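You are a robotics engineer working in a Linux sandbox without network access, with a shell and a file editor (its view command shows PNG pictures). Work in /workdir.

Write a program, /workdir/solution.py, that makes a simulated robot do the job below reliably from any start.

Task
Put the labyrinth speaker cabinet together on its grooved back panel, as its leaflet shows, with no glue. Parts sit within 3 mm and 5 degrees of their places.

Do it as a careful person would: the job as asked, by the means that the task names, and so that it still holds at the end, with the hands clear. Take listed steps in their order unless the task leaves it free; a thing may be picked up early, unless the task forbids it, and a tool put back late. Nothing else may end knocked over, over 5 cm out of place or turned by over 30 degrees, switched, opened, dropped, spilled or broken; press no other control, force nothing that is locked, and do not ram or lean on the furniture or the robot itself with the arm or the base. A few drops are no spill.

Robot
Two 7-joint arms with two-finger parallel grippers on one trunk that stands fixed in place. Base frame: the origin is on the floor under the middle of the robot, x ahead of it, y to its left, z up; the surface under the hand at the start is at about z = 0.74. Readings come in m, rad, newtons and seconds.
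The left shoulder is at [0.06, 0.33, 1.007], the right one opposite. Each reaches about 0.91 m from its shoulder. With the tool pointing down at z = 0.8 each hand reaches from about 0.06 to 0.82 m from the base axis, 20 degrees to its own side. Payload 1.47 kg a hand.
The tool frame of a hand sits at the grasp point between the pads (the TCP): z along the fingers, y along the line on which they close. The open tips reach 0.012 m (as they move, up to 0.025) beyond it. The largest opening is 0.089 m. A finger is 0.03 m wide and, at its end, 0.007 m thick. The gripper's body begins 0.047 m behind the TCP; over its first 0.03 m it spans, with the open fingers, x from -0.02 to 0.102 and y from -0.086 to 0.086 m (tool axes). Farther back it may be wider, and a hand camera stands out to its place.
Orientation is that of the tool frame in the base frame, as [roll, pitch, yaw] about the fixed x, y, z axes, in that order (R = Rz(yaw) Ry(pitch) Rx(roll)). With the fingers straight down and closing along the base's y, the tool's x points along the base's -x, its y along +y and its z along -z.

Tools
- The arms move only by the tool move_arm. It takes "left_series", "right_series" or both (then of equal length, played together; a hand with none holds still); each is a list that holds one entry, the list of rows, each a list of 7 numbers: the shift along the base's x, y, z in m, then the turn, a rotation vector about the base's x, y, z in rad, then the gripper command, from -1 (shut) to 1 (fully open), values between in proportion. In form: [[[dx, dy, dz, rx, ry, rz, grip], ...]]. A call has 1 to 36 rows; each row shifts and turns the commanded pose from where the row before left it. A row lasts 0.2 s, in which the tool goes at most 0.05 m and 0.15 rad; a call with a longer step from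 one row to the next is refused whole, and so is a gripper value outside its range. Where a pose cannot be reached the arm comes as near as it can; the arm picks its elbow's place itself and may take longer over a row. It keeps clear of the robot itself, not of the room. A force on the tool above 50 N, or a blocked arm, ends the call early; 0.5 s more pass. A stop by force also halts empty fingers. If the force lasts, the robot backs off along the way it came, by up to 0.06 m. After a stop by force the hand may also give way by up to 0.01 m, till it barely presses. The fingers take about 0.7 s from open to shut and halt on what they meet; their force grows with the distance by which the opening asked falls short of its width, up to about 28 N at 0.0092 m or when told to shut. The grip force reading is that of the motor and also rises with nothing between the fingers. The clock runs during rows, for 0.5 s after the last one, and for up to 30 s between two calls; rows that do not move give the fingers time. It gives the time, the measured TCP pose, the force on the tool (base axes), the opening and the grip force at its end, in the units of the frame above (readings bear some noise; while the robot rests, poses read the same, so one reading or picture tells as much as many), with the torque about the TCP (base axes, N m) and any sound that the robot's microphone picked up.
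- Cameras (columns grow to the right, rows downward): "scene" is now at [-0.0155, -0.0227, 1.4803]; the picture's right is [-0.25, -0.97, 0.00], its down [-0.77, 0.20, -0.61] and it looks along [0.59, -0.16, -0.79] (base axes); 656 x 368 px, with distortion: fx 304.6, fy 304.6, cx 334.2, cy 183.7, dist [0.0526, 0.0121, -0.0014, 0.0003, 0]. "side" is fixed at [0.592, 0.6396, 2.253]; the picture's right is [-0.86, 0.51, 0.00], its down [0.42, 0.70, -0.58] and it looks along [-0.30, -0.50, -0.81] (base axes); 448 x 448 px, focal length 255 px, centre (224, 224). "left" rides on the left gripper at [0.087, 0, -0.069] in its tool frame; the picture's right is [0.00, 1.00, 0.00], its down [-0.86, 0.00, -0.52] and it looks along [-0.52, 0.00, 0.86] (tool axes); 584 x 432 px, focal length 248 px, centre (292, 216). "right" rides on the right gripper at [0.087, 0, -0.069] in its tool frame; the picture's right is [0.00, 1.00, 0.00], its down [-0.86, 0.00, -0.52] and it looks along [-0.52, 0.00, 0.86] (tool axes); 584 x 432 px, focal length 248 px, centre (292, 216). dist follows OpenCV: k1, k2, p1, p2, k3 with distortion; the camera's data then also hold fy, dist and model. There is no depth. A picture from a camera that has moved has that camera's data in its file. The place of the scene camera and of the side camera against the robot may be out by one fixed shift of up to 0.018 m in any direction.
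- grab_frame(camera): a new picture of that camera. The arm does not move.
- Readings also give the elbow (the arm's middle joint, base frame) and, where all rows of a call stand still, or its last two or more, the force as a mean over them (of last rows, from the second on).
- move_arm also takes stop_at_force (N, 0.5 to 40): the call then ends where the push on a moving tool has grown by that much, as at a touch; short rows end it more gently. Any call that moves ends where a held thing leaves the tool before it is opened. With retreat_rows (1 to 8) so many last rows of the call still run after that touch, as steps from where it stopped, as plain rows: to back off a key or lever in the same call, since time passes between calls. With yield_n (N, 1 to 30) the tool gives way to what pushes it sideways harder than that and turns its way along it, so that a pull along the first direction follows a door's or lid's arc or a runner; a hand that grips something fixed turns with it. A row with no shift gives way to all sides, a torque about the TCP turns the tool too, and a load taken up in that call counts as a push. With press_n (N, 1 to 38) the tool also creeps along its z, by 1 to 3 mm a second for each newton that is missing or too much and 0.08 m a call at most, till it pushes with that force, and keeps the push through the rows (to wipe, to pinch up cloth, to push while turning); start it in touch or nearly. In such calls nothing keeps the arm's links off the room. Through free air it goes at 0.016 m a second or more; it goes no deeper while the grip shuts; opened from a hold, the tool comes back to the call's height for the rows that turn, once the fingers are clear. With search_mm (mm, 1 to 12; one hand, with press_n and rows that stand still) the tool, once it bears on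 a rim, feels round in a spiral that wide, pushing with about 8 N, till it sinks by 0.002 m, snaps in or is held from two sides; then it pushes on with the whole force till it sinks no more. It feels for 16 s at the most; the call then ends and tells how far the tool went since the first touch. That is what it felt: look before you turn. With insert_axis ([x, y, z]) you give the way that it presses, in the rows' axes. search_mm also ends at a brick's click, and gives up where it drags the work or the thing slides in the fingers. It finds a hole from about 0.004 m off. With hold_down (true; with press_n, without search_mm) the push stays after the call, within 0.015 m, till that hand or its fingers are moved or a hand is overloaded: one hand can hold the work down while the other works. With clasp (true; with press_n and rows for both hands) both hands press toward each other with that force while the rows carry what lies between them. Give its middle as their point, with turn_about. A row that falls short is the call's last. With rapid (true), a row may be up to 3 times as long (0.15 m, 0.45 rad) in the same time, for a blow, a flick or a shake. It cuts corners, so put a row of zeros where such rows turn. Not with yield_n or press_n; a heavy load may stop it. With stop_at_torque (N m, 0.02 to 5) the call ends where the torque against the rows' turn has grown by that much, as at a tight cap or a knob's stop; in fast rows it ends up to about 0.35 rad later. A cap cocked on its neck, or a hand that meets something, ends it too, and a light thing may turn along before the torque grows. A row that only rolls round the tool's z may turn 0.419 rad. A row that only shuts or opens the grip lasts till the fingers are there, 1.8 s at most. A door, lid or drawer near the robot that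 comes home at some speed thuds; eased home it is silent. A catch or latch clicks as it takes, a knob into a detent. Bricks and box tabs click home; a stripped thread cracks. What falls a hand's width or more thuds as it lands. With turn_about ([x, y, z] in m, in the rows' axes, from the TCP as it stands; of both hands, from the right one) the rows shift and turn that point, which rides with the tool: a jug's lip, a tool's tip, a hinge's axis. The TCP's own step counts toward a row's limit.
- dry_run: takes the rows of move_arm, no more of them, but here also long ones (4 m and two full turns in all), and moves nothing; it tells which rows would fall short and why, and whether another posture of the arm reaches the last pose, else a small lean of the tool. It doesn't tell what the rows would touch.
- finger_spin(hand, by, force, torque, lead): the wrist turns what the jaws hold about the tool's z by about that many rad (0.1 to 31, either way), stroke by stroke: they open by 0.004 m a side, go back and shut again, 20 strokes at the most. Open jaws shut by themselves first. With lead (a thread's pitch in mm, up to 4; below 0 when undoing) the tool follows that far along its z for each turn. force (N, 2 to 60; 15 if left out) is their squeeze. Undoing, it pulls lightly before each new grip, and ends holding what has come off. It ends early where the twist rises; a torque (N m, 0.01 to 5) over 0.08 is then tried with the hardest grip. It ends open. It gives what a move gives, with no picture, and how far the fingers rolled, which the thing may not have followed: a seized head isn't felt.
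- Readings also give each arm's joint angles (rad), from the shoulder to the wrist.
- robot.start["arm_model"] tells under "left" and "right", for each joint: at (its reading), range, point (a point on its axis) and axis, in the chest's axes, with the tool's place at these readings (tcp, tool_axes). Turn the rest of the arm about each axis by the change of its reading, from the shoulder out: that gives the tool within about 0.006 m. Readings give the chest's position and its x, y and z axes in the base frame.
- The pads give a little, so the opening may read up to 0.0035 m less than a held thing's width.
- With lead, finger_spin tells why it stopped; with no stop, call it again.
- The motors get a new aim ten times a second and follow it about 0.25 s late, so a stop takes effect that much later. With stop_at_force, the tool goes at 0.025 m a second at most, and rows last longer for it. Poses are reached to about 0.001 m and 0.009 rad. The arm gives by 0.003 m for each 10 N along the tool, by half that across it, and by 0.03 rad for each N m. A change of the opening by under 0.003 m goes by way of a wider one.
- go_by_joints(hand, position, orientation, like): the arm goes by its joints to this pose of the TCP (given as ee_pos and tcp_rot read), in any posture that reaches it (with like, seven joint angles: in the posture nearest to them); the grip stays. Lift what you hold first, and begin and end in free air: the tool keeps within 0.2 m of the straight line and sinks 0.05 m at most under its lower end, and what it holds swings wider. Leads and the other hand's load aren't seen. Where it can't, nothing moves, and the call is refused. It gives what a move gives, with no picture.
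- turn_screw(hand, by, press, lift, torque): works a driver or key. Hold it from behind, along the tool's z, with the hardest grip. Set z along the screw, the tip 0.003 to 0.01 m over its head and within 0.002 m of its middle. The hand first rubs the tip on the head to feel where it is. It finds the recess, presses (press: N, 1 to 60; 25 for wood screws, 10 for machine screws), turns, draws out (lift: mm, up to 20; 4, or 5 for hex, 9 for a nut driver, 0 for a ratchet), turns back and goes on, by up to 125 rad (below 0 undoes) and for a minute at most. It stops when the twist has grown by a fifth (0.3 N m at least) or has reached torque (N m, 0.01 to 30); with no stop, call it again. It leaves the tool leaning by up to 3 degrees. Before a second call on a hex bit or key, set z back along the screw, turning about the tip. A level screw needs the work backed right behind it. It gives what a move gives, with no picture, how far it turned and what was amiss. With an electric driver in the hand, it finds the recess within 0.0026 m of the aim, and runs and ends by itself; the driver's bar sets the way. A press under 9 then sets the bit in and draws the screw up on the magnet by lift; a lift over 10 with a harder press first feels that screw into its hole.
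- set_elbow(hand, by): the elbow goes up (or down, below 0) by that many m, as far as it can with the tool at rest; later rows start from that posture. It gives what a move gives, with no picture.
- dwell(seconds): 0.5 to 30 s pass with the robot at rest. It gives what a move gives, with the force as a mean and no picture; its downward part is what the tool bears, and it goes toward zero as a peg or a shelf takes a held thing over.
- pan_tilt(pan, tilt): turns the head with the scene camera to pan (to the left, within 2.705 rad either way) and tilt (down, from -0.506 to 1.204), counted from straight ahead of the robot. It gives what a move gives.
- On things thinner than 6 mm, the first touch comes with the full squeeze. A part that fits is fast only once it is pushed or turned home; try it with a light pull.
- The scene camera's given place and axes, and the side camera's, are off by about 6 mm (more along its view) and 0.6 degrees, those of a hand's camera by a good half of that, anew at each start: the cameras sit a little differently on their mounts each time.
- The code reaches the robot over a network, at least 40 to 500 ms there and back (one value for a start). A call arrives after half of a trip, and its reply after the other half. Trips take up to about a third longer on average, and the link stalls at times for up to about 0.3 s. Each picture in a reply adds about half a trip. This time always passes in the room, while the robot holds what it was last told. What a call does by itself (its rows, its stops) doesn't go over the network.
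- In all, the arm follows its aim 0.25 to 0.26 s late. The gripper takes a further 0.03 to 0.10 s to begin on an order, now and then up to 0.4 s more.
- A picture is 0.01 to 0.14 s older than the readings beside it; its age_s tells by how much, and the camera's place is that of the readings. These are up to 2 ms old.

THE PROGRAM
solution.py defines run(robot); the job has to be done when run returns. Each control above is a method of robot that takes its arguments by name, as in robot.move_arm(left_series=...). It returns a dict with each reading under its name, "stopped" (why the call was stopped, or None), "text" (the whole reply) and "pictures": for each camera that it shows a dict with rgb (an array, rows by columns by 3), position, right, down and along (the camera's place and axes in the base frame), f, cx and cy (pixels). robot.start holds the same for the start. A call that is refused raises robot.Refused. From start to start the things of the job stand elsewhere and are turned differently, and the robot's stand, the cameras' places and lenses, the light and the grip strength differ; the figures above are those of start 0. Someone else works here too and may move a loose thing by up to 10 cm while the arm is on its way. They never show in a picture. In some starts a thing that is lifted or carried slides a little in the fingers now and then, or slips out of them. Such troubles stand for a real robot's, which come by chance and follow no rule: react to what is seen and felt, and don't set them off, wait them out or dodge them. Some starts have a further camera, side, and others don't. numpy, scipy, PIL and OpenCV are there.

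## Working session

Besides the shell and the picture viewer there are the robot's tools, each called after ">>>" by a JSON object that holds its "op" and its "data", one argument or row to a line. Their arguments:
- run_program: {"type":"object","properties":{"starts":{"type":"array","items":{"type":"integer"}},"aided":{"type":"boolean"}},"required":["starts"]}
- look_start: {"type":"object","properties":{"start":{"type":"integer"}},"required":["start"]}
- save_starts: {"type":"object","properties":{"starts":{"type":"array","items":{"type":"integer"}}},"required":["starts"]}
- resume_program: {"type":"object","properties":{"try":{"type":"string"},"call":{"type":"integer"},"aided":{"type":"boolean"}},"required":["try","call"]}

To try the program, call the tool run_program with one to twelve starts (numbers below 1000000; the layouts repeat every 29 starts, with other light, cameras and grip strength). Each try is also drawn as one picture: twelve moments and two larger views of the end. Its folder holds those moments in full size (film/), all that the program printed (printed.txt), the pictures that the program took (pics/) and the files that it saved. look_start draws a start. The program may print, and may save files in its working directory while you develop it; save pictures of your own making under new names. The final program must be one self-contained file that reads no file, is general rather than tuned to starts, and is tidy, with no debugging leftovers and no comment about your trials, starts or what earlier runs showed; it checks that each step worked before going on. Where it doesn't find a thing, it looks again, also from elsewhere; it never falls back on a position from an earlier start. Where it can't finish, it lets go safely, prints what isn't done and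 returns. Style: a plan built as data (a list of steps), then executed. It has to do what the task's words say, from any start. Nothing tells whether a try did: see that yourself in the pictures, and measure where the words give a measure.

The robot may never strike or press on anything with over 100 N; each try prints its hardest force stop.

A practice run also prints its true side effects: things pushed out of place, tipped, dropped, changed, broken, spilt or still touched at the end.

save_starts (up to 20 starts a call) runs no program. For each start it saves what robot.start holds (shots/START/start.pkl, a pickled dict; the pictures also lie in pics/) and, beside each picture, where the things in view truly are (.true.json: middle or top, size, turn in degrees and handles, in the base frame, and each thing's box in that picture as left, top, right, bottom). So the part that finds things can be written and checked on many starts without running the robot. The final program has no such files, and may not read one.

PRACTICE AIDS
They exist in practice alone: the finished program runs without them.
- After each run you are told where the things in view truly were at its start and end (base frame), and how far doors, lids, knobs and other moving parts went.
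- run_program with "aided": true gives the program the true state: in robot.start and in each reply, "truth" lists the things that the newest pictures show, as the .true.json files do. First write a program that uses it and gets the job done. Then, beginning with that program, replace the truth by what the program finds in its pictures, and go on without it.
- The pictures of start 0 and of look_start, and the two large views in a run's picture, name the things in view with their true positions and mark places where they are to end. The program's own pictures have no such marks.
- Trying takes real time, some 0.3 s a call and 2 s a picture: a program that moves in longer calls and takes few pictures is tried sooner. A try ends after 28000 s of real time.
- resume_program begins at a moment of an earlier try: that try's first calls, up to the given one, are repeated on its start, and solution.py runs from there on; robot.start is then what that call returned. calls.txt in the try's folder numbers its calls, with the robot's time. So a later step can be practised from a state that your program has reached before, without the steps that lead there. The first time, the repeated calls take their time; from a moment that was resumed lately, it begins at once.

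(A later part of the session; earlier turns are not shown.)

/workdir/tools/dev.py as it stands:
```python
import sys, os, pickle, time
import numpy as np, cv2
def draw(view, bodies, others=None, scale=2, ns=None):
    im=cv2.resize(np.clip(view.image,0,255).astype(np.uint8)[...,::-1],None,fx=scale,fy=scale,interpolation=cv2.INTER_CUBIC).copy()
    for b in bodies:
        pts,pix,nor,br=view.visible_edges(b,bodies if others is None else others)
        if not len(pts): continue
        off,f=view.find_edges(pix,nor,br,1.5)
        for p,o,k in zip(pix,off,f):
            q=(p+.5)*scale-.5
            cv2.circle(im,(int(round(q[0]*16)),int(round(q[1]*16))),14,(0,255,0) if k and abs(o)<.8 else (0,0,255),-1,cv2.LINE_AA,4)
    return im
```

```bash
cd /workdir && cat src/g_bench.py
```

```text
# ---------------------------------------------------------------- the bench: looking, moving, picking

KIT = [(PANEL, 0.0075, []), (BAFFLE, 0.034, []), (RACK, 0.01, IN_RACK), (BLOCK, 0.01, IN_BLOCK),
       (DAMPER, 0.023, []), (DAMPER, 0.023, [])]
SURVEY_EYES = {'left': [(0.47, 0.01, 1.18), (0.65, 0.19, 1.15), (0.67, 0.37, 1.15)],
               'right': [(0.47, -0.05, 1.18), (0.65, -0.25, 1.15), (0.62, -0.47, 1.15)]}
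SURVEY_SHIFTS = [(0, 0, 0), (-0.05, 0.07, -0.04), (-0.08, -0.07, 0.03)]
# Heading from the arm's bearing, pitch, distance, and where the camera aims beside the panel's middle.
CALIBRATION_LOOKS = [(30, 10, 0.26, (0, 0.11, 0)), (100, 0, 0.17, (0, -0.06, 0)), (170, 15, 0.22, (-0.03, 0.1, 0)),
                     (200, -15, 0.19, (0, 0, 0)), (250, 0, 0.25, (0, -0.11, 0))]
OPEN_AIR_X = 0.77
FAINTEST_DOWEL = 0.6


def looking_at(point, heading, pitch, distance):
    """The tool pose whose camera sees the point from that distance, clear of the fingers."""
    axes = spin(UP * heading) @ spin((0, pitch, 0)) @ DOWNWARD
    camera = pose(axes=axes) @ CAMERA_MOUNT
    return pose(point - unit(camera[:3, 2] - 0.2 * camera[:3, 1]) * distance - camera[:3, 3], axes=axes)


class Bench:
    def __init__(self, robot):
        self.robot = robot
        self.arms = [Arm(robot, name, self.report) for name in ('left', 'right')]
        self.bodies, self.missing, self.failed_grasps = [], [], []
        self.panel = self.clutter = None

    def report(self, reply):
        for arm in self.arms:
            arm.read(reply)

    def other(self, arm):
        return self.arms[arm is self.arms[0]]

    def riders(self, body):
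        return [other for other in self.bodies if other.carrier is body]

    # -------- moving

    def bulk(self, arm):
        """Points on the hand and its load, in the tool frame."""
        points = gripper_points(WIDEST if arm.grip > 0.07 else 0.03)
        return np.vstack([points, apply(arm.load.T, arm.load.shape.corners)]) if arm.load else points

    def above_all(self, arm, T):
        """The pose raised till the hand and its load pass over everything, and within reach."""
        points = self.bulk(arm)
        tops = [apply(b.where(), b.shape.corners)[:, 2].max() for b in self.bodies if not isinstance(b.carrier, Arm)]
        lack = max(tops + [0.81]) + 0.02 - apply(T, points)[:, 2].min()
        return arm.within_reach(raised(T, max(lack, 0)))

    def route(self, arm, goal):
        """The paths up, over and down to a pose, which turn only where there is room."""
        start, end = self.above_all(arm, arm.aim), self.above_all(arm, goal)
        turning = np.linalg.norm(gap(start, end)[1]) > 0.4
        limit = OPEN_AIR_X - np.linalg.norm(self.bulk(arm)[:, :2], axis=1).max()
        first, last = [shifted(T, AXES[0] * min(limit - T[0, 3], 0) * turning) for T in (start, end)]
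        rise = arm.line(arm.aim, start, 0.02) + [start] + arm.line(start, first)
        over = [self.above_all(arm, T) for T in arm.swing(first, last)] or [last]
        return rise, over, arm.line(last, end) + [end] + arm.line(end, goal, 0.02)

    def travel(self, arm, goal, alone=True):
        if alone:
            self.park(self.other(arm))
        rise, over, sink = self.route(arm, goal)
        stop = None
        if not (arm.at_ease() or arm.load) or not arm.can_follow(rise + over + sink):
            first, last = [arm.within_reach(raised(T, max(0.98 - T[2, 3], 0)), 0.02) for T in (rise[-1], over[-1])]
            stop = arm.send(rise + arm.line(rise[-1], first)) or arm.fly(last)
            rise, over, sink = self.route(arm, goal)
        stop = stop or arm.send(rise + over + sink)
        if stop:
            self.failed_grasps.append((arm, goal))
            raise Trouble(f'the {arm.name} arm did not get there: {stop}')

    def park(self, arm):
        if np.linalg.norm(gap(arm.aim, arm.parking)[0]) > 0.1:
            self.travel(arm, arm.parking, alone=False)

    def bad_luck(self, arm, tools):
        """An extra cost for tool poses near those that have failed."""
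        cost = np.zeros(tools.shape[:-2])
        for hand, T in self.failed_grasps:
            near = np.linalg.norm(tools[..., :3, 3] - T[:3, 3], axis=-1) < 0.09
            cost += 3 * (hand is arm) * near * (np.abs(tools[..., :3, :3] - T[:3, :3]).max((-1, -2)) < 0.15)
        return cost

    # -------- looking

    def picture(self, arm):
        return View(arm, self.robot.grab_frame(camera=arm.name)['pictures'][arm.name], self.arms)

    def look(self, arm, T, alone=True):
        self.travel(arm, self.above_all(arm, arm.within_reach(T, 0.02)), alone)
        return self.picture(arm)

    def survey(self, aside=(0, 0, 0)):
        """Pictures of the whole table from above."""
        views = []
        for arm in self.arms:
            if not arm.load:
                arm.grip = WIDEST
                axes = spin(UP * arm.side * 90 * DEG) @ spin((0, 20 * DEG, 0)) @ DOWNWARD
                views += [self.look(arm, pose(eye - axes @ CAMERA_MOUNT[:3, 3] + aside, axes=axes))
                          for eye in SURVEY_EYES[arm.name]]
        return views

    def calibrate(self):
        """Finds how each camera sits on its hand, by looking at the panel from all round."""
        views, middle = [], self.panel.T[:3, 3]
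        for arm in self.arms[::-1]:
            for turn, pitch, distance, aside in CALIBRATION_LOOKS:
                heading = arm.bearing(pose(middle, axes=DOWNWARD)) + arm.side * turn * DEG
                views.append(self.look(arm, looking_at(middle + spin(UP * heading) @ aside, heading, pitch * DEG, distance)))
        fit(self.panel, views, self.bodies, ON_TABLE, (12, 10, 8, 6, 4, 3, 2, 1.5, 1.5), self.arms)
        checks = [fit(replace(self.panel), [view], self.bodies, SEATED * 1e-2, (1.5,)) for view in views]
        if min(check.support for check in checks if check.count > 100) < 0.45:
            raise Trouble('does not show alike from all sides', self.panel)

    def search(self, body, riders, views, area=BENCH):
        """Looks for a body that stands as before, at any place and turn. Tells whether it was found."""
        shape = composite(body.shape, [(r.shape, r.T) for r in riders]) if riders else body.shape
        sights = [Sight(view, self.bodies) for view in views]
        step = np.clip(shape.half.max() / 12, 5 * MM, 8 * MM)
        poses, scores = climb(shape, scatter(shape, body.T[:3, :3], body.T[2, 3], sights, step, area), sights, step)
        if not len(poses) or scores[0] < 0.4:
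            return False
        body.T = poses[0]
        self.bodies += [body] + riders
        fit(body, views, self.bodies, reaches=(4, 3, 2, 1.5))
        return True

    def find_kit(self):
        """Looks for the whole kit, if need be anew from elsewhere."""
        for aside in SURVEY_SHIFTS:
            try:
                return self.make_out_kit(self.survey(aside))
            except Trouble as trouble:
                print(trouble)
                self.bodies = []
        raise Trouble('the kit cannot be found')

    def make_out_kit(self, views):
        for arm in self.arms:
            arm.mount = CAMERA_MOUNT.copy()
            warmth = np.concatenate([view.warmth[:245].ravel() for view in views if view.arm is arm])
            arm.cast = np.median(warmth[np.abs(warmth) < 0.3])
        for shape, height, riders in KIT:
            body = Body(shape, pose(UP * (TABLE + height)))
            if not self.search(body, [Body(s, T.copy(), body, SEATED if s is DOWEL else ON_TABLE) for s, T in riders], views):
                raise Trouble(f'found no {shape.name}')
            if shape is PANEL:
                self.panel = body
                fit(body, views, self.bodies, ON_TABLE, (8, 6, 4, 3, 2), self.arms)
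                self.calibrate()
            if shape is BAFFLE:
                self.bodies.append(Body(REST, body.T @ UNDER_BAFFLE))
        self.clutter = Clutter([Sight(view, self.bodies) for view in views])

    def refit(self, body, views, least=0.5):
        """Corrects a body's pose by the pictures; it is missing if they do not show it there."""
        before = body.T.copy()
        for reaches in ((5, 3, 2, 1.5, 1.5), (14, 10, 7, 5, 3, 2, 1.5, 1.5)):
            body.T = before.copy()
            if fit(body, views, self.bodies, body.play, reaches).support >= least:
                return
        body.T = before
        raise Trouble('is not where it was', body)

    def sight_dowel(self, part, view):
        """Corrects the pose of a dowel that lies loose by a close picture."""
        others, free = [b for b in self.bodies if b is not part], part.play is FREE
        sights = [Sight(v, others) for v in (view, *part.sightings)[:4 if free else 1]]
        nearby = np.array([shifted(part.T, s * MM) for s in grid(range(-12, 13, 2), range(-12, 13, 2), [0])])
        poses, scores = climb(DOWEL, nearby, sights, 3 * MM, ANY_WAY if free else LEVEL, 10)
        if scores[0] < 0.2 * len(sights):
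            raise Astray('is not where it was', part)
        part.T = poses[0]

    def check_hold(self, part, views):
        """Corrects a held part's pose by the pictures, allowing that it has slid."""
        before, fits = part.T, []
        downhill = unit(-part.carrier.T[2, :3] * (1, 0, 1))
        for slide in np.r_[0, 3:16:1.5] * MM:
            part.T = start = shifted(before, downhill * slide)
            result = fit(part, views, self.bodies, IN_HAND * (1, 1, 1, 5 if part.shape is BAFFLE else 1, 1, 1), (8, 5, 3, 2, 1.5, 1.5))
            doubt = 0.06 * (slide > 0) + min(40 * np.linalg.norm(gap(start, part.T)[0]), 0.15)
            fits.append((result.merit - doubt, result.support, part.T))
        _, support, part.T = max(fits, key=lambda entry: entry[0])
        if support < (0.5 if part.shape is DOWEL else 0.6):
            part.T = before
            raise Astray('has moved in the fingers', part)

    # -------- finding things again

    def look_around(self, point):
        """Pictures of a place from three sides."""
        arm = min((a for a in self.arms if not a.load), key=lambda a: np.linalg.norm(point - a.shoulder))
        arm.grip = WIDEST
        bearing = arm.bearing(pose(point, axes=DOWNWARD))
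        looks = [looking_at(point, bearing + arm.side * turn * DEG, pitch * DEG, 0.28)
                 for turn, pitch in ((70, 12), (165, 0), (260, 12))]
        return [self.look(arm, T) for T in looks[::1 if arm.joints[6] < 0 else -1]]

    def lose(self, body):
        riders = self.riders(body)
        body.pass_to(None)
        self.bodies = [b for b in self.bodies if b is not body and b not in riders]
        self.missing.append((body, riders))

    def audit(self, views, point):
        """Corrects the poses of all that stands near the point, and gives up as missing what is not there."""
        for body in sorted(self.bodies, key=lambda b: b.carrier is not None):
            faint = body.shape is REST or (body.shape is DOWEL and body.carrier in (None, self.panel))
            far = np.linalg.norm((body.where()[:3, 3] - point)[:2]) > 0.16
            if faint or far or body not in self.bodies or isinstance(body.carrier, Arm):
                continue
            before = body.T
            result = fit(body, views, self.bodies, body.play, (3, 2, 1.5))
            if result.count < 100 or result.support < 0.6:
                body.T = before
            if result.count >= 60 and result.support < 0.35:
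                self.lose(body)

    def guesses(self, part, views, area):
        """The likeliest poses of a fallen part with their scores: first those lying flat, then those leaning."""
        shape, sights, last = part.shape, [Sight(view, self.bodies) for view in views], part.T[None]
        terrain, step = Terrain(self.bodies), np.clip(shape.half.max() / 8, 3 * MM, 12 * MM)
        for leaning, spacing in ((False, step), (True, 1.5 * step)):
            places = grid(np.arange(*area[:, 0], spacing), np.arange(*area[:, 1], spacing))
            poses = strew(shape, terrain, sights, places[self.clutter.depth_at(places) < 0.004], spacing, leaning)
            if shape is DOWEL:
                yield climb(shape, poses, sights, step, ANY_WAY if leaning else LEVEL, 60)
            else:
                yield climb(shape, np.concatenate([poses, last]), sights, step, ANY_WAY, 60)

    def search_fallen(self, part, views, area):
        """Looks for a board or damper that may lie in any way. Tells whether it was found."""
        shape, terrain, fits = part.shape, Terrain(self.bodies), []
        for poses, scores in self.guesses(part, views, area):
            for T, score in zip(poses[scores > 0.2][:4], scores):
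                for flip in [flip for flip in FLIPS if (T @ flip)[2, 2] > 0] if shape is BAFFLE else FLIPS[:1]:
                    part.T = T @ flip
                    for play, bonus in ((FREE, 0), (ON_TABLE, 0.04)):
                        result = fit(part, views, self.bodies, play, (5, 3, 2, 1.5, 1.5))
                        if result.support > 0.55:
                            fits.append((result.merit + 0.2 * score + bonus, result.support, part.T, play))
                        part.T = terrain.bedded(shape, part.T)
            fits.sort(key=lambda entry: -entry[0])
            if fits and fits[0][1] > 0.8:
                break
        if fits:
            part.T, part.play = fits[0][2:]
            part.T[2, 3] = max(part.T[2, 3], TABLE + shape.depth_below(part.T))
            self.find_holes(part, views)
        return bool(fits)

    def search_dowel(self, part, views, area):
        """Looks for a dowel that may have dropped back into its block, or may lie anywhere."""
        for block, (_, T) in [(b, hole) for b in self.bodies if b.shape is BLOCK for hole in IN_BLOCK]:
            empty = all(np.linalg.norm(gap(T, rider.T)[0]) > 0.01 for rider in self.riders(block))
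            result = fit(Body(DOWEL, T, block), views, self.bodies, SEATED, (2, 1.5))
            if empty and result.count > 60 and result.support > 0.75:
                part.T, part.carrier, part.play = T, block, SEATED
                return True
        best = FAINTEST_DOWEL
        for (poses, scores), play, doubt in zip(self.guesses(part, views, area), (ON_TABLE, FREE), (1, 1.25)):
            if len(poses) and scores[0] > best * doubt:
                part.T, part.play, best = poses[0], play, scores[0]
            if best > 2 * FAINTEST_DOWEL:
                break
        return best > FAINTEST_DOWEL

    def find_holes(self, part, views):
        """Turns the pose of a long wall over if its holes are on the other edge, and tells whether it did."""
        same, other = [sum(view.hole_darkness(part, part.where(view.tools) @ flip, self.bodies) for view in views)
                       for flip in FLIPS[::2]]
        if part.shape is LONG_WALL and other > same:
            part.T = part.T @ FLIPS[2]
            return True
        return False

    def seek(self, views, radius):
        """Searches the pictures for all that is missing, so far from where it was last."""
        for body, riders in list(self.missing):
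            last = body.T
            area = np.clip(last[:2, 3] + np.array([[-radius], [radius]]), *BENCH)
            if body.shape not in HANDLING:
                found = self.search(body, riders, views, area)
            elif found := (self.search_dowel if body.shape is DOWEL else self.search_fallen)(body, views, area):
                body.sightings = tuple(views)
                self.bodies.append(body)
            if found:
                self.missing.remove((body, riders))
            else:
                body.T = last

    def withdraw(self, arm):
        """Takes a hand up and out of the work."""
        if not arm.load and arm.grip < arm.opening - 3 * MM:
            arm.set_grip(min(arm.opening + 0.01, WIDEST))
        if self.above_all(arm, arm.aim)[2, 3] > arm.aim[2, 3] + MM:
            arm.feel(arm.within_reach(backed(arm.aim, 0.02)), 12)
            arm.move(self.above_all(arm, arm.aim))

    def unload(self, arm):
        """Sets down what a hand holds, however that lies in the fingers."""
        self.withdraw(arm)
        if arm.load:
            self.set_down(arm.load, self.free_stands(arm.load)[0], blind=True)

    def recover(self, trouble):
        """After a setback, clears the hands and finds out anew where things are."""
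        body = trouble and trouble.body
        if isinstance(trouble, Astray) and isinstance(body.carrier, Arm):
            self.unload(body.carrier)
        if body in self.bodies and (isinstance(trouble, Astray) or (body.shape is DOWEL and not body.carrier)):
            self.lose(body)
        for arm in self.arms:
            self.withdraw(arm)
        if body and not self.missing:
            point = np.r_[body.where()[:2, 3], TABLE + 0.03]
            self.audit(self.look_around(point), point)
        for _ in range(2):
            if self.missing:
                point = np.r_[self.missing[0][0].T[:2, 3], TABLE + 0.03]
                views = self.look_around(point)
                self.seek(views, 0.13)
                self.audit(views, point)
        for aside in SURVEY_SHIFTS:
            if self.missing:
                self.seek(self.survey(aside), 1.0)
        if self.missing:
            raise Trouble('is nowhere to be seen', self.missing[0][0])

    def clear_hands(self):
        for task, arm in [(task, arm) for task in (self.unload, self.park) for arm in self.arms]:
            try:
                task(arm)
            except (Trouble, self.robot.Refused) as trouble:
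                print(f'The {arm.name} hand is not clear: {trouble}')

    # -------- picking and setting down

    def close_on(self, arm, part, grasp):
        """From the look at a part to holding it."""
        tool = part.where() @ grasp.T
        arm.move(backed(tool, 0.035), still=0)
        stopped = arm.feel(tool, 6) or arm.settle(tool, min(grasp.width / 12, MM), tries=3) or arm.set_grip(0)
        if stopped or not -4.5 * MM < arm.opening - grasp.width < 2 * MM:
            self.failed_grasps.append((arm, tool))
            arm.set_grip(grasp.opening)
            arm.feel(arm.within_reach(backed(tool, 0.06)), 12)
            raise Trouble('does not come between the fingers', part)
        if isinstance(part.carrier, Arm):
            part.carrier.load = None
        part.pass_to(arm)
        nominal = inverse(grasp.T)
        shift, turn = gap(nominal, part.T)
        part.T = pose(nominal[:3, 3] + shift * (1, 0, 1), axes=spin(turn * (0, 1, 0)) @ nominal[:3, :3])
        arm.load, arm.grasp = part, grasp

    def pick(self, part, arm, grasp, symmetry):
        part.T = part.T @ symmetry
        arm.grip = grasp.opening
        self.travel(arm, arm.within_reach(backed(part.where() @ grasp.T, 0.075)))
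        view = self.picture(arm)
        if part.carrier:
            self.refit(part.carrier, [view])
        if part.shape is not DOWEL:
            self.refit(part, [view, *part.sightings])
        elif not part.carrier:
            self.sight_dowel(part, view)
        self.close_on(arm, part, grasp)
        part.play, part.sightings = ON_TABLE, ()
        if arm.feel(arm.within_reach(raised(arm.aim, 0.016), 0.002), 15):
            raise Trouble('is caught', part)

    def release(self, arm):
        """Opens the fingers a little and draws them back along themselves."""
        arm.set_grip(arm.grasp.width + 0.01)
        arm.feel(backed(arm.aim, 0.012), 8)
        arm.move(arm.within_reach(backed(arm.aim, 0.06)))

    def free_stands(self, part):
        """Poses at which a part could stand clear of all else: the baffle on its rest, if it can."""
        shape, found = part.shape, []
        others = [b for b in self.bodies if b is not part] + [Body(CABINET, self.panel.T)]
        floors = [(grid(np.arange(0.33, 0.7, 0.03), np.arange(-0.3, 0.31, 0.03), [TABLE]), None)]
        for rest in [b for b in others if b.shape is REST and shape is BAFFLE]:
            floors.insert(0, (apply(rest.where(), grid(np.linspace(-40, 40, 9), np.linspace(-30, 30, 7), [14]) * MM), rest))
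        for places, base in floors:
            for stance, yaw in [(stance, yaw) for stance in HANDLING[shape].stances for yaw in np.arange(6) * 30 * DEG]:
                poses = np.array([pose(p + UP * shape.depth_below(stance), yaw) @ stance for p in places])
                points = apply(poses, shape.skin[::1 + len(shape.skin) // 300])
                room = np.min([box_distance(points, b.where(), b.shape.half).min(1) for b in others if b is not base]
                              + [-self.clutter.depth_at(points).max(1), points[..., 0].min(1) - 0.27], axis=0)
                aside = np.linalg.norm(places[:, :2] - (base.where()[:2, 3] if base else (0.46, 0)), axis=1)
                merit = 3 * np.minimum(room, 0.07) - aside * (6 if base else 0.5)
                found += list(distinct(shape, poses[room > 0.025], merit[room > 0.025], 3, 0.1)[0])
            if found:
                return found
        raise Trouble('has no free place to be set down on', part)

    def set_down(self, part, stand, blind=False):
        arm = part.carrier
        self.travel(arm, self.above_all(arm, stand @ inverse(part.T)))
        if not blind and part.shape is not DOWEL:
            self.check_hold(part, [self.picture(arm)])
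        tool = stand @ inverse(part.T)
        arm.move(raised(tool, 0.05 if blind else 0.015))
        arm.feel(raised(tool, -0.004), 3)
        arm.let_go()
        self.release(arm)
        part.T = pose(np.r_[part.T[:2, 3], stand[2, 3]], axes=stand[:3, :3])

    def hand_over(self, part, grasp, offer):
        giver, taker = part.carrier, self.other(part.carrier)
        self.travel(giver, offer @ inverse(part.T))
        taker.grip = grasp.opening
        self.travel(taker, backed(part.where() @ grasp.T, 0.12), alone=False)
        taker.move(backed(part.where() @ grasp.T, 0.07))
        self.check_hold(part, [self.picture(taker), self.picture(giver)])
        self.close_on(taker, part, grasp)
        giver.set_grip(giver.grasp.opening)
        giver.move(backed(giver.aim, 0.1))

    def deliver(self, part, entries):
        """Gets the part into a hand that can take it through one of the entries, and returns that one's index."""
        for _ in range(8):
            planner = Planner(self, part, entries)
            if not isinstance(part.carrier, Arm):
                self.pick(part, *planner.choose_pick())
                continue
            move, symmetry, target = planner.choose_move()
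            part.T = part.T @ inverse(symmetry)
            if move == 'enter':
                return target
            if move == 'set down':
                self.set_down(part, target)
            else:
                self.hand_over(part, *target)
        raise Trouble('does not come into the right grasp', part)

    def make_room(self):
        """With both hands free, puts aside any loose part that reaches into the space of the cabinet."""
        for part in [b for b in self.bodies if b.carrier is None and b.shape in (BAFFLE, DAMPER) and not b.sightings]:
            near = box_distance(apply(part.T, part.shape.skin), self.panel.T, CABINET.half).min() < 0.015
            if near and not any(arm.load for arm in self.arms):
                self.put_aside(part)

    def put_aside(self, part):
        stands = self.free_stands(part)
        self.set_down(part, stands[self.deliver(part, [[T] for T in stands])])
```

```bash
cd /workdir && cat src/h_steps.py; cat exp/trace.py; cat exp/p2.py; cat exp/fall.py
```

```text
# ---------------------------------------------------------------- putting parts in their places

PRESS_DOWN = dict(insert_axis=[0, 0, -1])
MOST_SETBACKS = 8


class Fitting:
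    """A way to put a part in its seat. Poses here are those of the part, relative to the seat."""
    play = SEATED

    def __init__(self, bench, part, step):
        self.bench, self.part, self.step = bench, part, step
        self.place = step.seat
        self.arm = None

    def seat(self):
        return self.bench.panel.T @ self.place

    def tool(self, T):
        return self.seat() @ T @ inverse(self.part.T)

    def offset(self):
        return inverse(self.seat()) @ self.part.where()

    def carry_out(self):
        self.prepare()
        entry = self.bench.deliver(self.part, [[self.seat() @ T for T in entry] for entry in self.entries()])
        self.arm = self.part.carrier
        try:
            self.put(entry)
            self.arm.let_go()
        except Astray:
            if self.arm.load or np.linalg.norm(self.offset()[:2, 3]) > 0.015:
                raise
        self.bench.release(self.arm)
        self.part.carrier, self.part.T, self.part.play = self.bench.panel, self.place.copy(), self.play
        self.check()
        if not self.step.holds(self.bench, self.part):
            raise Trouble('does not sit in its place', self.part)

    def prepare(self):
        pass

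    def look(self):
        view = self.bench.picture(self.arm)
        self.bench.check_hold(self.part, [view])
        self.bench.refit(self.bench.panel, [view])
        return view

    def come_over(self, T):
        """Brings the part over the pose T, and looks."""
        self.bench.travel(self.arm, self.bench.above_all(self.arm, self.tool(T)))
        self.look()
        self.arm.move(self.bench.above_all(self.arm, self.tool(T)), still=0)

    def check(self):
        """Measures how the part sits, once the fingers are off it."""
        view = self.bench.picture(self.arm)
        self.bench.refit(self.bench.panel, [view])
        self.bench.refit(self.part, [view])


class Dropping(Fitting):
    """A damper is lowered between two dividers."""
    play = SEATED * (1, 4, 2, 2, 2, 8)

    def entries(self):
        return [[np.eye(4)]]

    def put(self, entry):
        self.come_over(np.eye(4))
        for aside in (0, 0, 1, -1, 2, -2):
            self.arm.feel(self.tool(pose((0, 0, 0.06))), 5)
            self.look()
            self.arm.settle(self.tool(pose((aside * MM, 0, 0.057))), 0.4 * MM)
            self.arm.feel(self.tool(pose((aside * MM, 0, -0.003))), 4)
            if self.offset()[2, 3] < 2 * MM:
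                return
            self.arm.feel(raised(self.arm.aim, 0.06 - self.offset()[2, 3]), 8)
        raise Trouble('does not take the damper', self.bench.panel)


class Tilting(Fitting):
    """A part comes down tilted, so that one edge of it finds its way in first, and is then pressed
    through a row of stations into its seat, which lies depth deeper. Heights count from the rim."""
    sides, before = (1, -1), ()
    asides = ((0, 0), (0, 0), (-1.5, 0), (1.5, 0), (0, 1), (0, -1))
    precision, enough = 0.35 * MM, 3 * MM

    def entries(self):
        return [[self.tilted(side, self.stations[0], 0), np.eye(4)] for side in self.sides]

    def descend(self, T):
        """Sinks the part to just over the pose, and finds out whether it has slid in the fingers."""
        self.arm.feel(self.tool(raised(T, 3 * MM)), 3)
        self.look()

    def press(self, poses, force=4, still=3):
        """Leads the part through the poses, all at its present height, while pushing it down."""
        tools = [self.tool(T) for T in poses]
        path = [T for a, b in zip([self.arm.aim] + tools, tools) for T in self.arm.line(a, b, 0.005) + [b] * 2]
        self.arm.send(path, still, press_n=force, **PRESS_DOWN)

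    def sunk(self):
        return self.depth - self.heights().min()

    def work_in(self, target):
        self.press([target(station, -self.sunk()) for station in self.stations[1:]])
        return self.sunk() > 3 * MM

    def put(self, entry):
        arm, side = self.arm, self.sides[entry]
        route = self.before + self.stations[:1]
        self.come_over(self.tilted(side, route[0], 6 * MM))
        arm.move(self.tool(self.tilted(side, route[0], 0.016)), still=0)
        for aside in self.asides:
            def target(station, height):
                return shifted(self.tilted(side, station, height), np.r_[aside, 0] * MM)

            self.descend(target(route[0], 2 * MM))
            for station in route:
                if arm.settle(self.tool(target(station, 2 * MM)), self.precision, 1.3 * self.part.shape.half.max()):
                    raise Trouble(f'is not clear for the {self.part.shape.name}', self.bench.panel)
            arm.feel(self.tool(target(self.stations[0], -5 * MM)), 1.5)
            if self.work_in(target):
                self.press([], 9, 10)
                if self.heights().mean() < self.enough:
                    return
            arm.feel(raised(arm.aim, max(self.sunk(), 0) + 6 * MM), 12)
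        raise Trouble(f'does not take the {self.part.shape.name}', self.bench.panel)


class Slotting(Tilting):
    """A board slides till its lowest edge meets the side of its groove, and is then set upright.
    Stations: along, across (mm), roll, pitch (degrees)."""
    depth, precision = 6 * MM, 0.6 * MM

    def tilted(self, side, station, height):
        along, across, roll, pitch = station
        corner = self.part.shape.half * (1, side, -1)
        return (pose((along * MM, side * across * MM, self.depth + height))
                @ turned_about(corner, (0, pitch * DEG, 0)) @ turned_about(corner, (-side * roll * DEG, 0, 0)))

    def heights(self):
        return apply(self.offset(), self.part.shape.corners[::2])[:, 2] + self.part.shape.half[2]


class DividerSlotting(Slotting):
    stations = ((-2, -1.5, 12, 0), (-2, 1, 12, 0), (-2, 0.3, 0, 0), (1, 0, 0, 0), (0, 0, 0, 0))


class ShortWallSlotting(Slotting):
    stations = ((0, -2, 12, 0), (0, 1, 12, 0), (0, 0, 0, 0))

    def prepare(self):
        self.bench.make_room()


class LongWallSlotting(ShortWallSlotting):
    """It leans outwards, and first squares the ends of the boards that already stand."""
    sides = (1,)
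    before = ((-1.5, 5, 12, 1),)
    stations = ((-1.5, -1.5, 12, 1), (1, -1.5, 12, 1), (0.3, 0.7, 12, 0), (0, 0, 0, 0))

    def look(self):
        if self.bench.find_holes(self.part, [super().look()]):
            raise Trouble('is upside down', self.part)


class Pegging(Tilting):
    """A dowel, which the fingers hide, leans along the wall and slides to the rim of its hole.
    Stations: along (mm), pitch (degrees)."""
    depth, enough = 16 * MM, 12 * MM
    stations = ((-2, 16), (0.7, 16), (0.3, 0), (0, 0))

    def tilted(self, side, station, height):
        along, pitch = station
        corner = DOWEL.half * (side, 0, -1)
        return pose((side * along * MM, 0, self.depth + height)) @ turned_about(corner, (0, side * pitch * DEG, 0))

    def entries(self):
        return [[self.tilted(side, self.stations[0], 0), self.tilted(side, self.stations[-1], 0)] for side in self.sides]

    def heights(self):
        T = self.offset()
        return np.array([T[2, 3] - DOWEL.depth_below(T) + DOWEL.half[2]])

    def look(self):
        bench, view = self.bench, self.bench.picture(self.arm)
        bench.refit(bench.panel, [view])
        mouth = Body(MOUTH, pose(np.r_[self.step.seat[:2, 3], 31.5 * MM]), bench.panel)
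        fit(mouth, [view], [b for b in bench.bodies if b.shape is not LONG_WALL], MOUTH_PLAY, (4, 3, 2, 1.5))
        self.place = pose(np.r_[mouth.T[:2, 3], self.step.seat[2, 3]])

    def descend(self, T):
        self.arm.feel(self.tool(raised(T, 0.012)), 3)
        self.look()
        if self.arm.feel(self.tool(T), 1.5):
            self.part.T = self.part.T @ pose((0, 0, self.depth - self.heights()[0] - 0.5 * MM))
            self.arm.feel(raised(self.arm.aim, 2 * MM), 8)

    def check(self):
        """Pushes the dowel home with the shut fingertips, and takes its height from where they stop."""
        arm = self.arm
        arm.set_grip(0)
        top = pose(apply(self.seat(), (0, 0, DOWEL.half[2])) + UP * finger_reach(0), axes=tool_axes(heading_of(arm.T)))
        arm.move(raised(top, 0.018))
        if arm.feel(raised(top, -6 * MM), 3):
            arm.send([], still=5, press_n=8)
        excess = arm.T[2, 3] - top[2, 3]
        arm.move(raised(arm.aim, 0.03))
        if excess < -2.5 * MM:
            raise Astray('is not in its hole', self.part)
        self.part.T = raised(self.part.T, excess)


class Capping(Tilting):
    """The baffle comes down with its free end raised, catches the two dowels by the hand, and is
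    laid flat. Stations: along (mm), pitch (degrees)."""
    play, depth, sides = FREE, 14 * MM, (1,)
    stations = ((2, 10), (0, 0))
    # For each end, its stations and the height (mm) under which its dowels have entered.
    ends = ((((1.5, 10), (-0.8, 10)), 11), (((0, 5), (0, 2)), 9))
    shakes = ((0, 0), (0.7, -0.2), (-0.7, 0.2), (0, 0.5), (0, -0.5), (1, 0.3), (-1, -0.3))

    def tilted(self, side, station, height):
        along, pitch = station
        return pose((along * MM, 0, self.depth + height)) @ turned_about((0.088, 0, -0.006), (0, pitch * DEG, 0))

    def heights(self):
        return apply(self.offset(), [(0.088, 0, -0.006), (-0.085, 0, -0.006)])[:, 2] + 0.006

    def work_in(self, target):
        """Shakes one end after the other, across (mm) and round (degrees), till it sinks."""
        for end, (stations, entered) in enumerate(self.ends):
            for across, yaw in self.shakes:
                shake = pose((0, across * MM, 0)) @ turned_about((0.085, 0, 0), UP * yaw * DEG)
                self.press([shake @ target(station, -self.sunk()) for station in stations])
                if self.heights()[end] < entered * MM:
                    break
            else:
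                return False
        return super().work_in(target)

    def inspect(self):
        middle = self.seat()[:3, 3]
        views = self.bench.look_around(middle)
        self.bench.audit(views, middle)
        if set(undone(self.bench)) - {self.step}:
            raise Trouble('the cabinet is not as it was left')
        return views

    def prepare(self):
        """Inspects the cabinet while it is open, as the baffle will hide it."""
        self.inspect()

    def look(self):
        self.bench.check_hold(self.part, [self.bench.picture(self.arm)])

    def check(self):
        self.bench.refit(self.part, self.inspect(), 0.7)


@dataclass(eq=False)
class Step:
    name: str
    shape: Shape
    seat: np.ndarray
    fitting: type

    def holds(self, bench, part):
        """Whether the part sits in this step's seat."""
        shift, turn = gap(self.seat, part.T)
        return (part.shape is self.shape and part.carrier is bench.panel
                and np.linalg.norm(shift) < 2.5 * MM and np.linalg.norm(turn) < 4 * DEG)

    def done(self, bench):
        return any(self.holds(bench, part) for part in bench.bodies)


def seat(x, y, z, yaw=0):
    return pose(np.array([x, y, z]) * MM, yaw * DEG)


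PLAN = [
    Step('first divider', DIVIDER, seat(-38, -18.8, 31.5, 90), DividerSlotting),
    Step('second divider', DIVIDER, seat(12, 18.8, 31.5, -90), DividerSlotting),
    Step('third divider', DIVIDER, seat(62, -18.8, 31.5, 90), DividerSlotting),
    Step('first damper', DAMPER, seat(-13, 0, 30.5), Dropping),
    Step('second damper', DAMPER, seat(37, 0, 30.5), Dropping),
    Step('first short wall', SHORT_WALL, seat(-109, 0, 31.5, 90), ShortWallSlotting),
    Step('second short wall', SHORT_WALL, seat(109, 0, 31.5, -90), ShortWallSlotting),
    Step('first long wall', LONG_WALL, seat(0, -69, 31.5, 180), LongWallSlotting),
    Step('second long wall', LONG_WALL, seat(0, 69, 31.5), LongWallSlotting),
    Step('first dowel', DOWEL, seat(-85, -69, 60.5), Pegging),
    Step('second dowel', DOWEL, seat(85, -69, 60.5), Pegging),
    Step('third dowel', DOWEL, seat(85, 69, 60.5), Pegging),
    Step('fourth dowel', DOWEL, seat(-85, 69, 60.5), Pegging),
    Step('baffle', BAFFLE, seat(0, 0, 67.5), Capping),
]


def carry_out(bench, step):
    """Takes the part that is most in the way, or else the nearest one, to the step's seat."""
    for held in [arm.load for arm in bench.arms if arm.load and arm.load.shape is not step.shape]:
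        bench.put_aside(held)
    loose = [b for b in bench.bodies if b.shape is step.shape and not any(s.holds(bench, b) for s in PLAN)]
    part = min(loose, key=lambda b: (not isinstance(b.carrier, Arm), b.carrier is not bench.panel,
                                     not b.sightings, b.where()[0, 3]))
    step.fitting(bench, part, step).carry_out()


def undone(bench):
    return [step for step in PLAN if not step.done(bench)]


def assemble(bench):
    """Works through the plan. After a setback it finds out how things stand, and goes on from there."""
    setback, setbacks = None, dict.fromkeys(PLAN, 0)
    while setback or undone(bench):
        step = (undone(bench) or PLAN[-1:])[0]
        try:
            if setback or bench.missing:
                bench.recover(setback)
                setback = None
            else:
                carry_out(bench, step)
        except Trouble as trouble:
            print(f'{step.name}: {trouble}')
            setback = trouble
            setbacks[step] += 1
            if setbacks[step] > MOST_SETBACKS:
                raise


def run(robot):
    bench = Bench(robot)
    for stage in (Bench.find_kit, assemble):
        try:
            stage(bench)
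        except (Trouble, robot.Refused) as trouble:
            print(f'Cannot go on: {trouble}')
            break
    bench.clear_hands()
    names = ', '.join(step.name for step in undone(bench))
    print(f'Not done: {names}' if names else 'The cabinet is assembled.')


# ================= development tracing (not part of the final program)
import sys, time, pickle, traceback, os, json
sys.path.insert(0, '/workdir/tools')
from dev import draw
np.set_printoptions(suppress=True, precision=1, linewidth=220)
LOG = open('log.txt', 'w', buffering=1)
STATE = dict(calls=0, t=0.0, pic=0, bench=None, t0=time.time())
SHAPES = {s.name: s for s in (PANEL, BAFFLE, DIVIDER, SHORT_WALL, LONG_WALL, DAMPER, DOWEL, BLOCK, RACK, REST, MOUTH)}


def log(*a):
    print(f"[{STATE['calls']:4d} {STATE['t']:5.0f}s {time.time() - STATE['t0']:4.0f}r]", *a, file=LOG)


def fmt(T):
    return f"{T[:3, 3] * 1000} {Rotation.from_matrix(T[:3, :3]).as_euler('xyz', degrees=True)}"


class Proxy:
    def __init__(self, robot):
        self._r = robot; self.start = robot.start; self.Refused = robot.Refused

    def __getattr__(self, name):
        def call(**k):
            STATE['calls'] += 1
            try: r = getattr(self._r, name)(**k)
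            except self.Refused as e:
                STATE['calls'] -= 1; log('   REFUSED', name, str(e)[:250]); raise
            STATE['t'] = r.get('time_s', STATE['t'])
            if name == 'dry_run':
                if 'fall short' in r['text']: log('   dry:', r['text'][:260].replace('\n', ' '))
            elif name != 'grab_frame':
                extra = [l[:150] for l in r['text'].split('\n') if not l.startswith(('left_', 'right_', 'time_s', 'chest', 'head', 'left joints', 'right joints'))]
                opts = {a: b for a, b in k.items() if a in ('press_n', 'stop_at_force', 'search_mm')}
                hand = k.get('hand') or ('left' if 'left_series' in k else 'right')
                if extra or name == 'go_by_joints' or 'press_n' in k:
                    b = STATE['bench']; arm = b.arms[hand == 'right']; b.report(r)
                    rel = fmt(inverse(STATE['fitting'].seat()) @ arm.load.where()) if arm.load and STATE.get('fitting') else fmt(arm.T)
                    log('   ', name, hand, opts, rel, 'F', arm.force, 'op', round(arm.opening * 1e3, 1), [e[:70] for e in extra], arm.joints if name != 'move_arm' else '')
            if 'truth' in r: STATE['truth'] = r['truth']
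            return r
        return call


def dump_state(b):
    def ref(c): return None if c is None else c.name if isinstance(c, Arm) else b.bodies.index(c) if c in b.bodies else None
    return dict(bodies=[(x.shape.name, x.T.copy(), ref(x.carrier)) for x in b.bodies], clutter=None if b.clutter is None else b.clutter.depth,
                arms={a.name: dict(mount=a.mount.copy(), cast=a.cast, T=a.T.copy(), opening=a.opening, grip=a.grip, joints=a.joints) for a in b.arms})


def load_state(b, d):
    b.bodies = [Body(SHAPES[n], T) for n, T, _ in d['bodies']]
    for x, (_, _, c) in zip(b.bodies, d['bodies']):
        x.carrier = None if c is None else b.arms[c == 'right'] if isinstance(c, str) else b.bodies[c]
    b.missing = []
    for x in b.bodies:
        if x.carrier and x.carrier.shape is PANEL: x.play = Dropping.play if x.shape is DAMPER else SEATED
        elif x.carrier and x.shape is DOWEL: x.play = SEATED
    b.panel = next((x for x in b.bodies if x.shape is PANEL), None)
    if d['clutter'] is not None:
        b.clutter = Clutter.__new__(Clutter); b.clutter.depth = d['clutter']
    for a in b.arms:
        e = d['arms'][a.name]; a.mount, a.cast, a.grip = e['mount'], e['cast'], e['grip']


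def wrap_method(cls, name, before=None, after=None):
    f = getattr(cls, name)
    def g(self, *a, **k):
        if before: before(self, *a, **k)
        r = f(self, *a, **k)
        if after: after(self, r, *a, **k)
        return r
    setattr(cls, name, g)


def _pic(self, view, arm):
    STATE['pic'] += 1; view.n = STATE['pic']
    os.makedirs('v', exist_ok=True)
    d = dump_state(self); d['clutter'] = None
    d.update(arm=arm.name, tools=view.tools, f=view.focal, centre=view.centre, calls=STATE['calls'], truth=STATE.get('truth'))
    pickle.dump(d, open(f'v/{view.n:03d}.pkl', 'wb'))
    cv2.imwrite(f'v/{view.n:03d}.png', view.image.astype(np.uint8)[..., ::-1])


_fit = fit
def fit(body, views, others, play=ON_TABLE, reaches=(6, 4, 3, 2, 1.5, 1.5), calibrate=()):
    before = body.T.copy()
    r = _fit(body, views, others, play, reaches, calibrate)
    s, t = gap(before, body.T)
    if len(reaches) > 1 and not STATE.get('quiet'):
        log(f'  fit {body.shape.name} v{[v.n for v in views]} r{reaches[0]} sup {r.support:.2f}/{r.count} moved {s * 1000} {t / DEG}', '' if body.carrier else '-> ' + fmt(body.T))
    return r


wrap_method(Bench, '__init__', after=lambda self, r, *a: STATE.update(bench=self))
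wrap_method(Bench, 'picture', after=_pic)
wrap_method(Bench, 'calibrate', after=lambda self, r: [log('  mount', a.name, fmt(inverse(CAMERA_MOUNT) @ a.mount)) for a in self.arms])
wrap_method(Bench, 'pick', before=lambda self, p, arm, g, s: log(f' pick {p.shape.name} {arm.name} at', fmt(p.where()), 'grasp', fmt(g.T), 'spare', round(float(arm.spare_reach(p.where() @ s @ g.T)), 3), 'wrist', round(float(arm.wrist_angle(p.where() @ s @ g.T)), 2)))
wrap_method(Bench, 'close_on', after=lambda self, r, arm, p, g: log('  holds', round(arm.opening * 1e3, 1), 'F', arm.force, 'q', arm.joints))
wrap_method(Planner, 'choose_move', after=lambda self, r: log(' move', r[0], r[2] if r[0] == 'enter' else fmt(r[2]) if r[0] == 'set down' else fmt(r[2][1]), 'value', round(float(self.value[self.part.carrier][-1]), 1)))
wrap_method(Fitting, '__init__', after=lambda self, r, *a: STATE.update(fitting=self))
for _c in (Dropping, Tilting):
    wrap_method(_c, 'put', after=lambda self, r, e: log('  leave', fmt(self.offset()), 'q', self.arm.joints))
for _c in (Fitting, Pegging, Capping):
    wrap_method(_c, 'check', after=lambda self, r: log('  SEATED', fmt(inverse(self.step.seat) @ self.part.T)))
wrap_method(Pegging, 'descend', after=lambda self, r, T: log('  dowel in hand', fmt(self.part.T), 'hole', (self.place - self.step.seat)[:2, 3] * 1e3))

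def nearest_truth(p):
    key = p.shape.name.split()[0]
    ts = STATE.get('truth') or []
    ts = ts.get('things', []) if isinstance(ts, dict) else ts
    ts = [t for t in ts if key in t['name'] and 'block' not in t['name']]
    if not ts: return ''
    t = min(ts, key=lambda t: np.linalg.norm(t['centre'] - p.where()[:3, 3]))
    return f"TRUE {np.array(t['centre']) * 1e3} yaw {t.get('yaw')} tilt {t.get('tilt')}"


def quietly(name, after):
    f = getattr(Bench, name)
    def g(self, *a, **k):
        STATE['quiet'] = True; T = a[0].T.copy() if isinstance(a[0], Body) else None; r = 'raised'; t = time.time()
        try:
            r = f(self, *a, **k); return r
        finally:
            STATE['quiet'] = False; after(self, r, T, time.time() - t, *a)
    setattr(Bench, name, g)
quietly('check_hold', lambda self, r, T, t, p, views: log(f'  hold {p.shape.name} v{[v.n for v in views]} moved', gap(T, p.T)[0] * 1e3, gap(T, p.T)[1] / DEG, r or '', f'sup {_fit(replace(p), views, [b for b in self.bodies if b is not p], IN_HAND * 1e-3, (1.5,)).support:.2f}'))
for _n in ('search_fallen', 'search_dowel'): quietly(_n, lambda self, r, T, t, p, views, area: log(f'  FALLEN {p.shape.name} v{[v.n for v in views]} from', fmt(T), '->', r and fmt(p.T), f'{t:.0f}s', r is True and ('free' if p.play is FREE else 'flat', round(float((rate(DOWEL, p.where()[None], [Sight(v, self.bodies) for v in views], 0)[0] if p.shape is DOWEL else _fit(replace(p), views, [b for b in self.bodies if b is not p], SEATED * 1e-2, (1.5,)).support)), 2)), nearest_truth(p)))
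_audit = Bench.audit
def audit(self, views, point):
    STATE['quiet'] = True
    try: _audit(self, views, point)
    finally: STATE['quiet'] = False
    rs = []
    for b in self.bodies:
        if not isinstance(b.carrier, Arm):
            T = b.T; rs.append((b, _fit(b, views, self.bodies, SEATED, (3, 2, 1.5)))); b.T = T
    log('  audit', [v.n for v in views], ' '.join(f'{b.shape.name[:3]}{r.support:.2f}/{r.count}' for b, r in rs if r.count > 15))
Bench.audit = audit
wrap_method(Bench, 'sight_dowel', after=lambda self, r, p, v: log('  sighted', v.n, fmt(p.T), rate(DOWEL, p.T[None], [Sight(v, [b for b in self.bodies if b is not p])], 0) * 10, nearest_truth(p)))
wrap_method(Bench, 'recover', before=lambda self, t: log('RECOVER', type(t).__name__, t))
wrap_method(Bench, 'lose', before=lambda self, b: log('  LOSE', b.shape.name, fmt(b.where())))
_carry_out = carry_out
def carry_out(bench, step):
    log('STEP', step.name); STATE['fitting'] = None
    pickle.dump(dump_state(bench), open(f'state_{STATE["calls"]:04d}_{PLAN.index(step)}.pkl', 'wb'))
    return _carry_out(bench, step)


_run = run
def run(robot):
    try:
        if os.path.exists('/workdir/exp/resume.txt') and robot.start['time_s'] > 0:
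            path = open('/workdir/exp/resume.txt').read().strip()
            d = pickle.load(open(path, 'rb'))
            STATE['calls'], first = map(int, os.path.basename(path)[6:-4].split('_'))
            Bench.find_kit = lambda self: load_state(self, d)
        _run(Proxy(robot))
    except BaseException:
        log(traceback.format_exc())
        print(traceback.format_exc()[-300:])
    log('END')
    pickle.dump(dump_state(STATE['bench']), open(f'state_{STATE["calls"]:04d}_{len(PLAN)}.pkl', 'wb'))


import sys; sys.path.insert(0,'/workdir/tools')
from vw import *
b=bench_of(sys.argv[1],sys.argv[2]); part=b.bodies[-1]; show('part',part.T)
step=PLAN[int(sys.argv[2].split('_')[2][:-4])]; f=step.fitting(b,part,step)
P=Planner(b,part,[[f.seat()@T for T in e] for e in f.entries()]); t=time.time(); P.allow_regrasps(True); print(time.time()-t)
for arm in b.arms:
    c=P.costs(arm,[part.where()])[:,0].min(1)
    print(arm.name); 
    for i,g in enumerate(P.grasps):
        if i%2==0 or np.isfinite(c[i]): print(i,g.T[:3,3]*1000,g.T[:3,2],round(g.width,3),'pick',round(c[i],1),'direct',round(P.direct[arm][i].min(),1),'stand',round(P.standing[arm][i].min(),1),'value',round(P.value[arm][i],1),len(P.meetings[arm][i]), min([m[0] for m in P.meetings[arm][i]],default=None))
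"""fall.py run statefile shape x y z n1 n2 n3 : offline search + plan"""
import sys; sys.path.insert(0,'/workdir/tools')
from vw import *
run,sf=sys.argv[1:3]; b=bench_of(run,sf); part=b.bodies.pop(); ns=list(map(int,sys.argv[3:]))
views=[state(run,n,b.arms)[0] for n in ns]
for a in b.arms: a.load=None
area=part.T[:2,3]+np.array([[-.13],[.13]]); part.T=raised(part.T,.1); t=time.time()
if part.shape is DOWEL:
    for poses,scores in b.guesses(part,views,area): print([(T[:3,3].round(3).tolist(),round(float(s),2)) for T,s in zip(poses[:5],scores)], time.time()-t)
print((b.search_dowel if part.shape is DOWEL else b.search_fallen)(part,views,area), part.play is FREE, time.time()-t); show('found',part.T); b.bodies.append(part)
print([[round(v.hole_darkness(part,part.T@f,b.bodies),2) for v in views] for f in FLIPS[::2]], fit(replace(part),views,b.bodies[:-1],SEATED*.01,(1.5,)))
step=PLAN[int(sf.split('_')[2][:-4])]; f=step.fitting(b,part,step)
P=Planner(b,part,[[f.seat()@T for T in e] for e in f.entries()])
try:
    arm,g,s=P.choose_pick(); print(arm.name,g.T[:3,3]*1e3,g.width,P.value[arm][P.grasps.index(g)])
except Trouble as e: print(e)
```

```bash
cd /workdir && cat tools/vw.py tools/off.py tools/sum.sh tools/lg.sh tools/stat.py | head -150; ./build.sh exp/trace.py; python3 exp/fall.py 021_start30 state_0361_10.pkl 59 60 61
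```

```text
"""vw.py run n1 n2 ... : overlays of logged views (state of the next view, i.e. after the fits)"""
import sys, os; sys.path.insert(0,'/workdir/tools')
from off import *
SHAPES = {s.name: s for s in (PANEL, BAFFLE, DIVIDER, SHORT_WALL, LONG_WALL, DAMPER, DOWEL, BLOCK, RACK, REST)}
def state(run,n,arms=None):
    d=pickle.load(open(f'/workdir/runs/{run}/v/{n:03d}.pkl','rb'))
    arms=arms or [fake('left'),fake('right')]
    for a in arms:
        e=d['arms'][a.name]; a.mount,a.cast,a.grip,a.T,a.opening=e['mount'],e['cast'],e['grip'],e['T'],e['opening']; a.load=None
    B=[Body(SHAPES[k],T) for k,T,_ in d['bodies']]
    for x,(_,_,c) in zip(B,d['bodies']): x.carrier=None if c is None else arms[c=='right'] if isinstance(c,str) else B[c]
    arm=arms[d['arm']=='right']; C=d['tools'][arm.name]@CAMERA_MOUNT
    p=dict(rgb=cv2.imread(f'/workdir/runs/{run}/v/{n:03d}.png')[...,::-1],f=d['f'],cx=d['centre'][0]+.5,cy=d['centre'][1]+.5,right=C[:3,0],down=C[:3,1],along=C[:3,2])
    v=View(arm,p,arms); v.n=n
    return v,B,arms
if __name__=='__main__':
    ims=[]; run=None
    for a in sys.argv[1:]:
        if 'start' in a: run=a; continue
        raw=a.endswith('r'); v,B,_=state(run,int(a.rstrip('r')))
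        ims.append(draw(v,[] if raw else B,scale=1.5 if len(sys.argv)<7 else 1.1))
    mont(ims,'/workdir/view/m0.png',2 if len(sys.argv)<7 else 3)


def bench_of(run, name=None):
    path = sorted(glob.glob(f'/workdir/runs/{run}/state_*.pkl'))[-1] if name is None else f'/workdir/runs/{run}/{name}'
    d=pickle.load(open(path,'rb')); b=Bench.__new__(Bench); b.arms=[fake('left'),fake('right')]
    for a in b.arms:
        e=d['arms'][a.name]; a.mount,a.cast,a.grip,a.T,a.opening,a.joints=e['mount'],e['cast'],e['grip'],e['T'],e['opening'],e['joints']; a.load=None; a.aim=a.T
    b.bodies=[Body(SHAPES[k],T) for k,T,_ in d['bodies']]
    for x,(_,_,c) in zip(b.bodies,d['bodies']): x.carrier=None if c is None else b.arms[c=='right'] if isinstance(c,str) else b.bodies[c]
    for x in b.bodies:
        if x.carrier and getattr(x.carrier,'shape',0) is PANEL: x.play=Dropping.play if x.shape is DAMPER else SEATED
    b.panel=next(x for x in b.bodies if x.shape is PANEL); b.missing=[]; b.failed_grasps=[]
    b.clutter=Clutter.__new__(Clutter); b.clutter.depth=d['clutter']
    return b
import sys, glob, pickle, time, types
sys.path.insert(0,'/workdir/tools')
src=''.join(open(f).read() for f in sorted(glob.glob('/workdir/src/[a-w]_*.py')))
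open('/tmp/sol_off.py','w').write(src)
sys.path.insert(0,'/tmp')
from sol_off import *
import sol_off
from dev import draw
from mont import mont
np.set_printoptions(suppress=True, precision=2, linewidth=200)
def fake(name):
    a=Arm.__new__(Arm); a.name=name; a.side=1 if name=='left' else -1; a.shoulder=np.array([.06,.33*a.side,1.007]); a.mount=CAMERA_MOUNT.copy(); a.opening=a.grip=.089
    a.T=pose((.36,.56*a.side,1.05),axes=tool_axes(90*DEG*a.side)); return a
def load(path):
    arms=[fake('left'),fake('right')]; views=[]
    for e in pickle.load(open(path,'rb')):
        for a in arms: a.T=e['T'][a.name]; a.opening=e['opening'][a.name]
        views.append(View(arms[e['arm']=='right'],e['picture'],arms))
    return arms,views
def show(name, T):
    print(name, T[:3, 3] * 1000, Rotation.from_matrix(T[:3, :3]).as_euler('xyz', degrees=True))
STARTS=[0,2,3,5,12,13,14,17,18,21,25,27]
#!/bin/bash
# sum.sh prefix : one short summary per run
for d in /workdir/runs/$1*; do
  echo "== $(basename $d) $(grep -c SEATED $d/log.txt) seated; $(grep END $d/log.txt | tr -s ' ')"
  grep -E "RECOVER|LOSE|FALLEN|REFUSED|Error|hand over|set down|dry:" $d/log.txt | sed -E 's/ +/ /g' | cut -c1-${2:-170} | head -${3:-12}
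done
#!/bin/bash
# lg.sh run n : last n lines before the traceback
sed '/Traceback/,$d' /workdir/runs/$1/log.txt | tail -${2:-14} | sed -E 's/ +/ /g; s/stopped in row ([0-9]+) \((left|right) hand\): the force on the tool changed[^]]*/touch r\1/; s/-0\. /0 /g; s/-0\.\]/0]/g' | cut -c1-200
import sys,glob,re,collections
tot=collections.defaultdict(list)
for d in sorted(sum([glob.glob(f'/workdir/runs/{p}*') for p in sys.argv[1:]],[])):
    step=None;n=0
    for l in open(d+'/log.txt'):
        if 'STEP' in l:
            s=l.split('STEP ')[1].strip()
            if s!=step: n=0
            step=s
        if "'press_n': 4" in l or ('damper' in str(step) and "'stop_at_force': 4" in l): n+=1
        if 'SEATED' in l:
            v=[float(x) for x in re.findall(r'-?\d+\.\d*',l.split('SEATED')[1])]
            tot[step.split(' ',1)[-1]].append((n,max(map(abs,v[:3])),max(map(abs,v[3:]))))
for k,v in tot.items(): print(k,'tries',''.join(str(min(a[0],9)) for a in v),'max shift',max(a[1] for a in v),'max turn',max(a[2] for a in v))
2104 solution.py
[([0.724, -0.293, 0.743], 3.21), ([0.758, -0.35, 0.763], 0.99), ([0.755, -0.215, 0.763], 0.95), ([0.674, -0.322, 0.783], 0.93), ([0.772, -0.22, 0.763], 0.9)] 1.2630434036254883
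[([0.724, -0.292, 0.75], 3.05), ([0.758, -0.35, 0.763], 1.29), ([0.758, -0.35, 0.763], 1.29), ([0.757, -0.35, 0.764], 1.29), ([0.757, -0.35, 0.765], 1.23)] 5.1896607875823975
True False 6.55502462387085
found [ 724.1  -292.74  743.  ] [ 84.74 -90.     0.  ]
[[0.0, 0.0, 0.0], [0.0, 0.0, 0.0]] Fit(count=174, support=np.float64(0.4942528735632184), merit=np.float64(0.4118442079927588))
the dowel cannot be held in any useful way<sys>:0: UserWarning: Gimbal lock detected. Setting third angle to zero since it is not possible to uniquely determine all angles.
```

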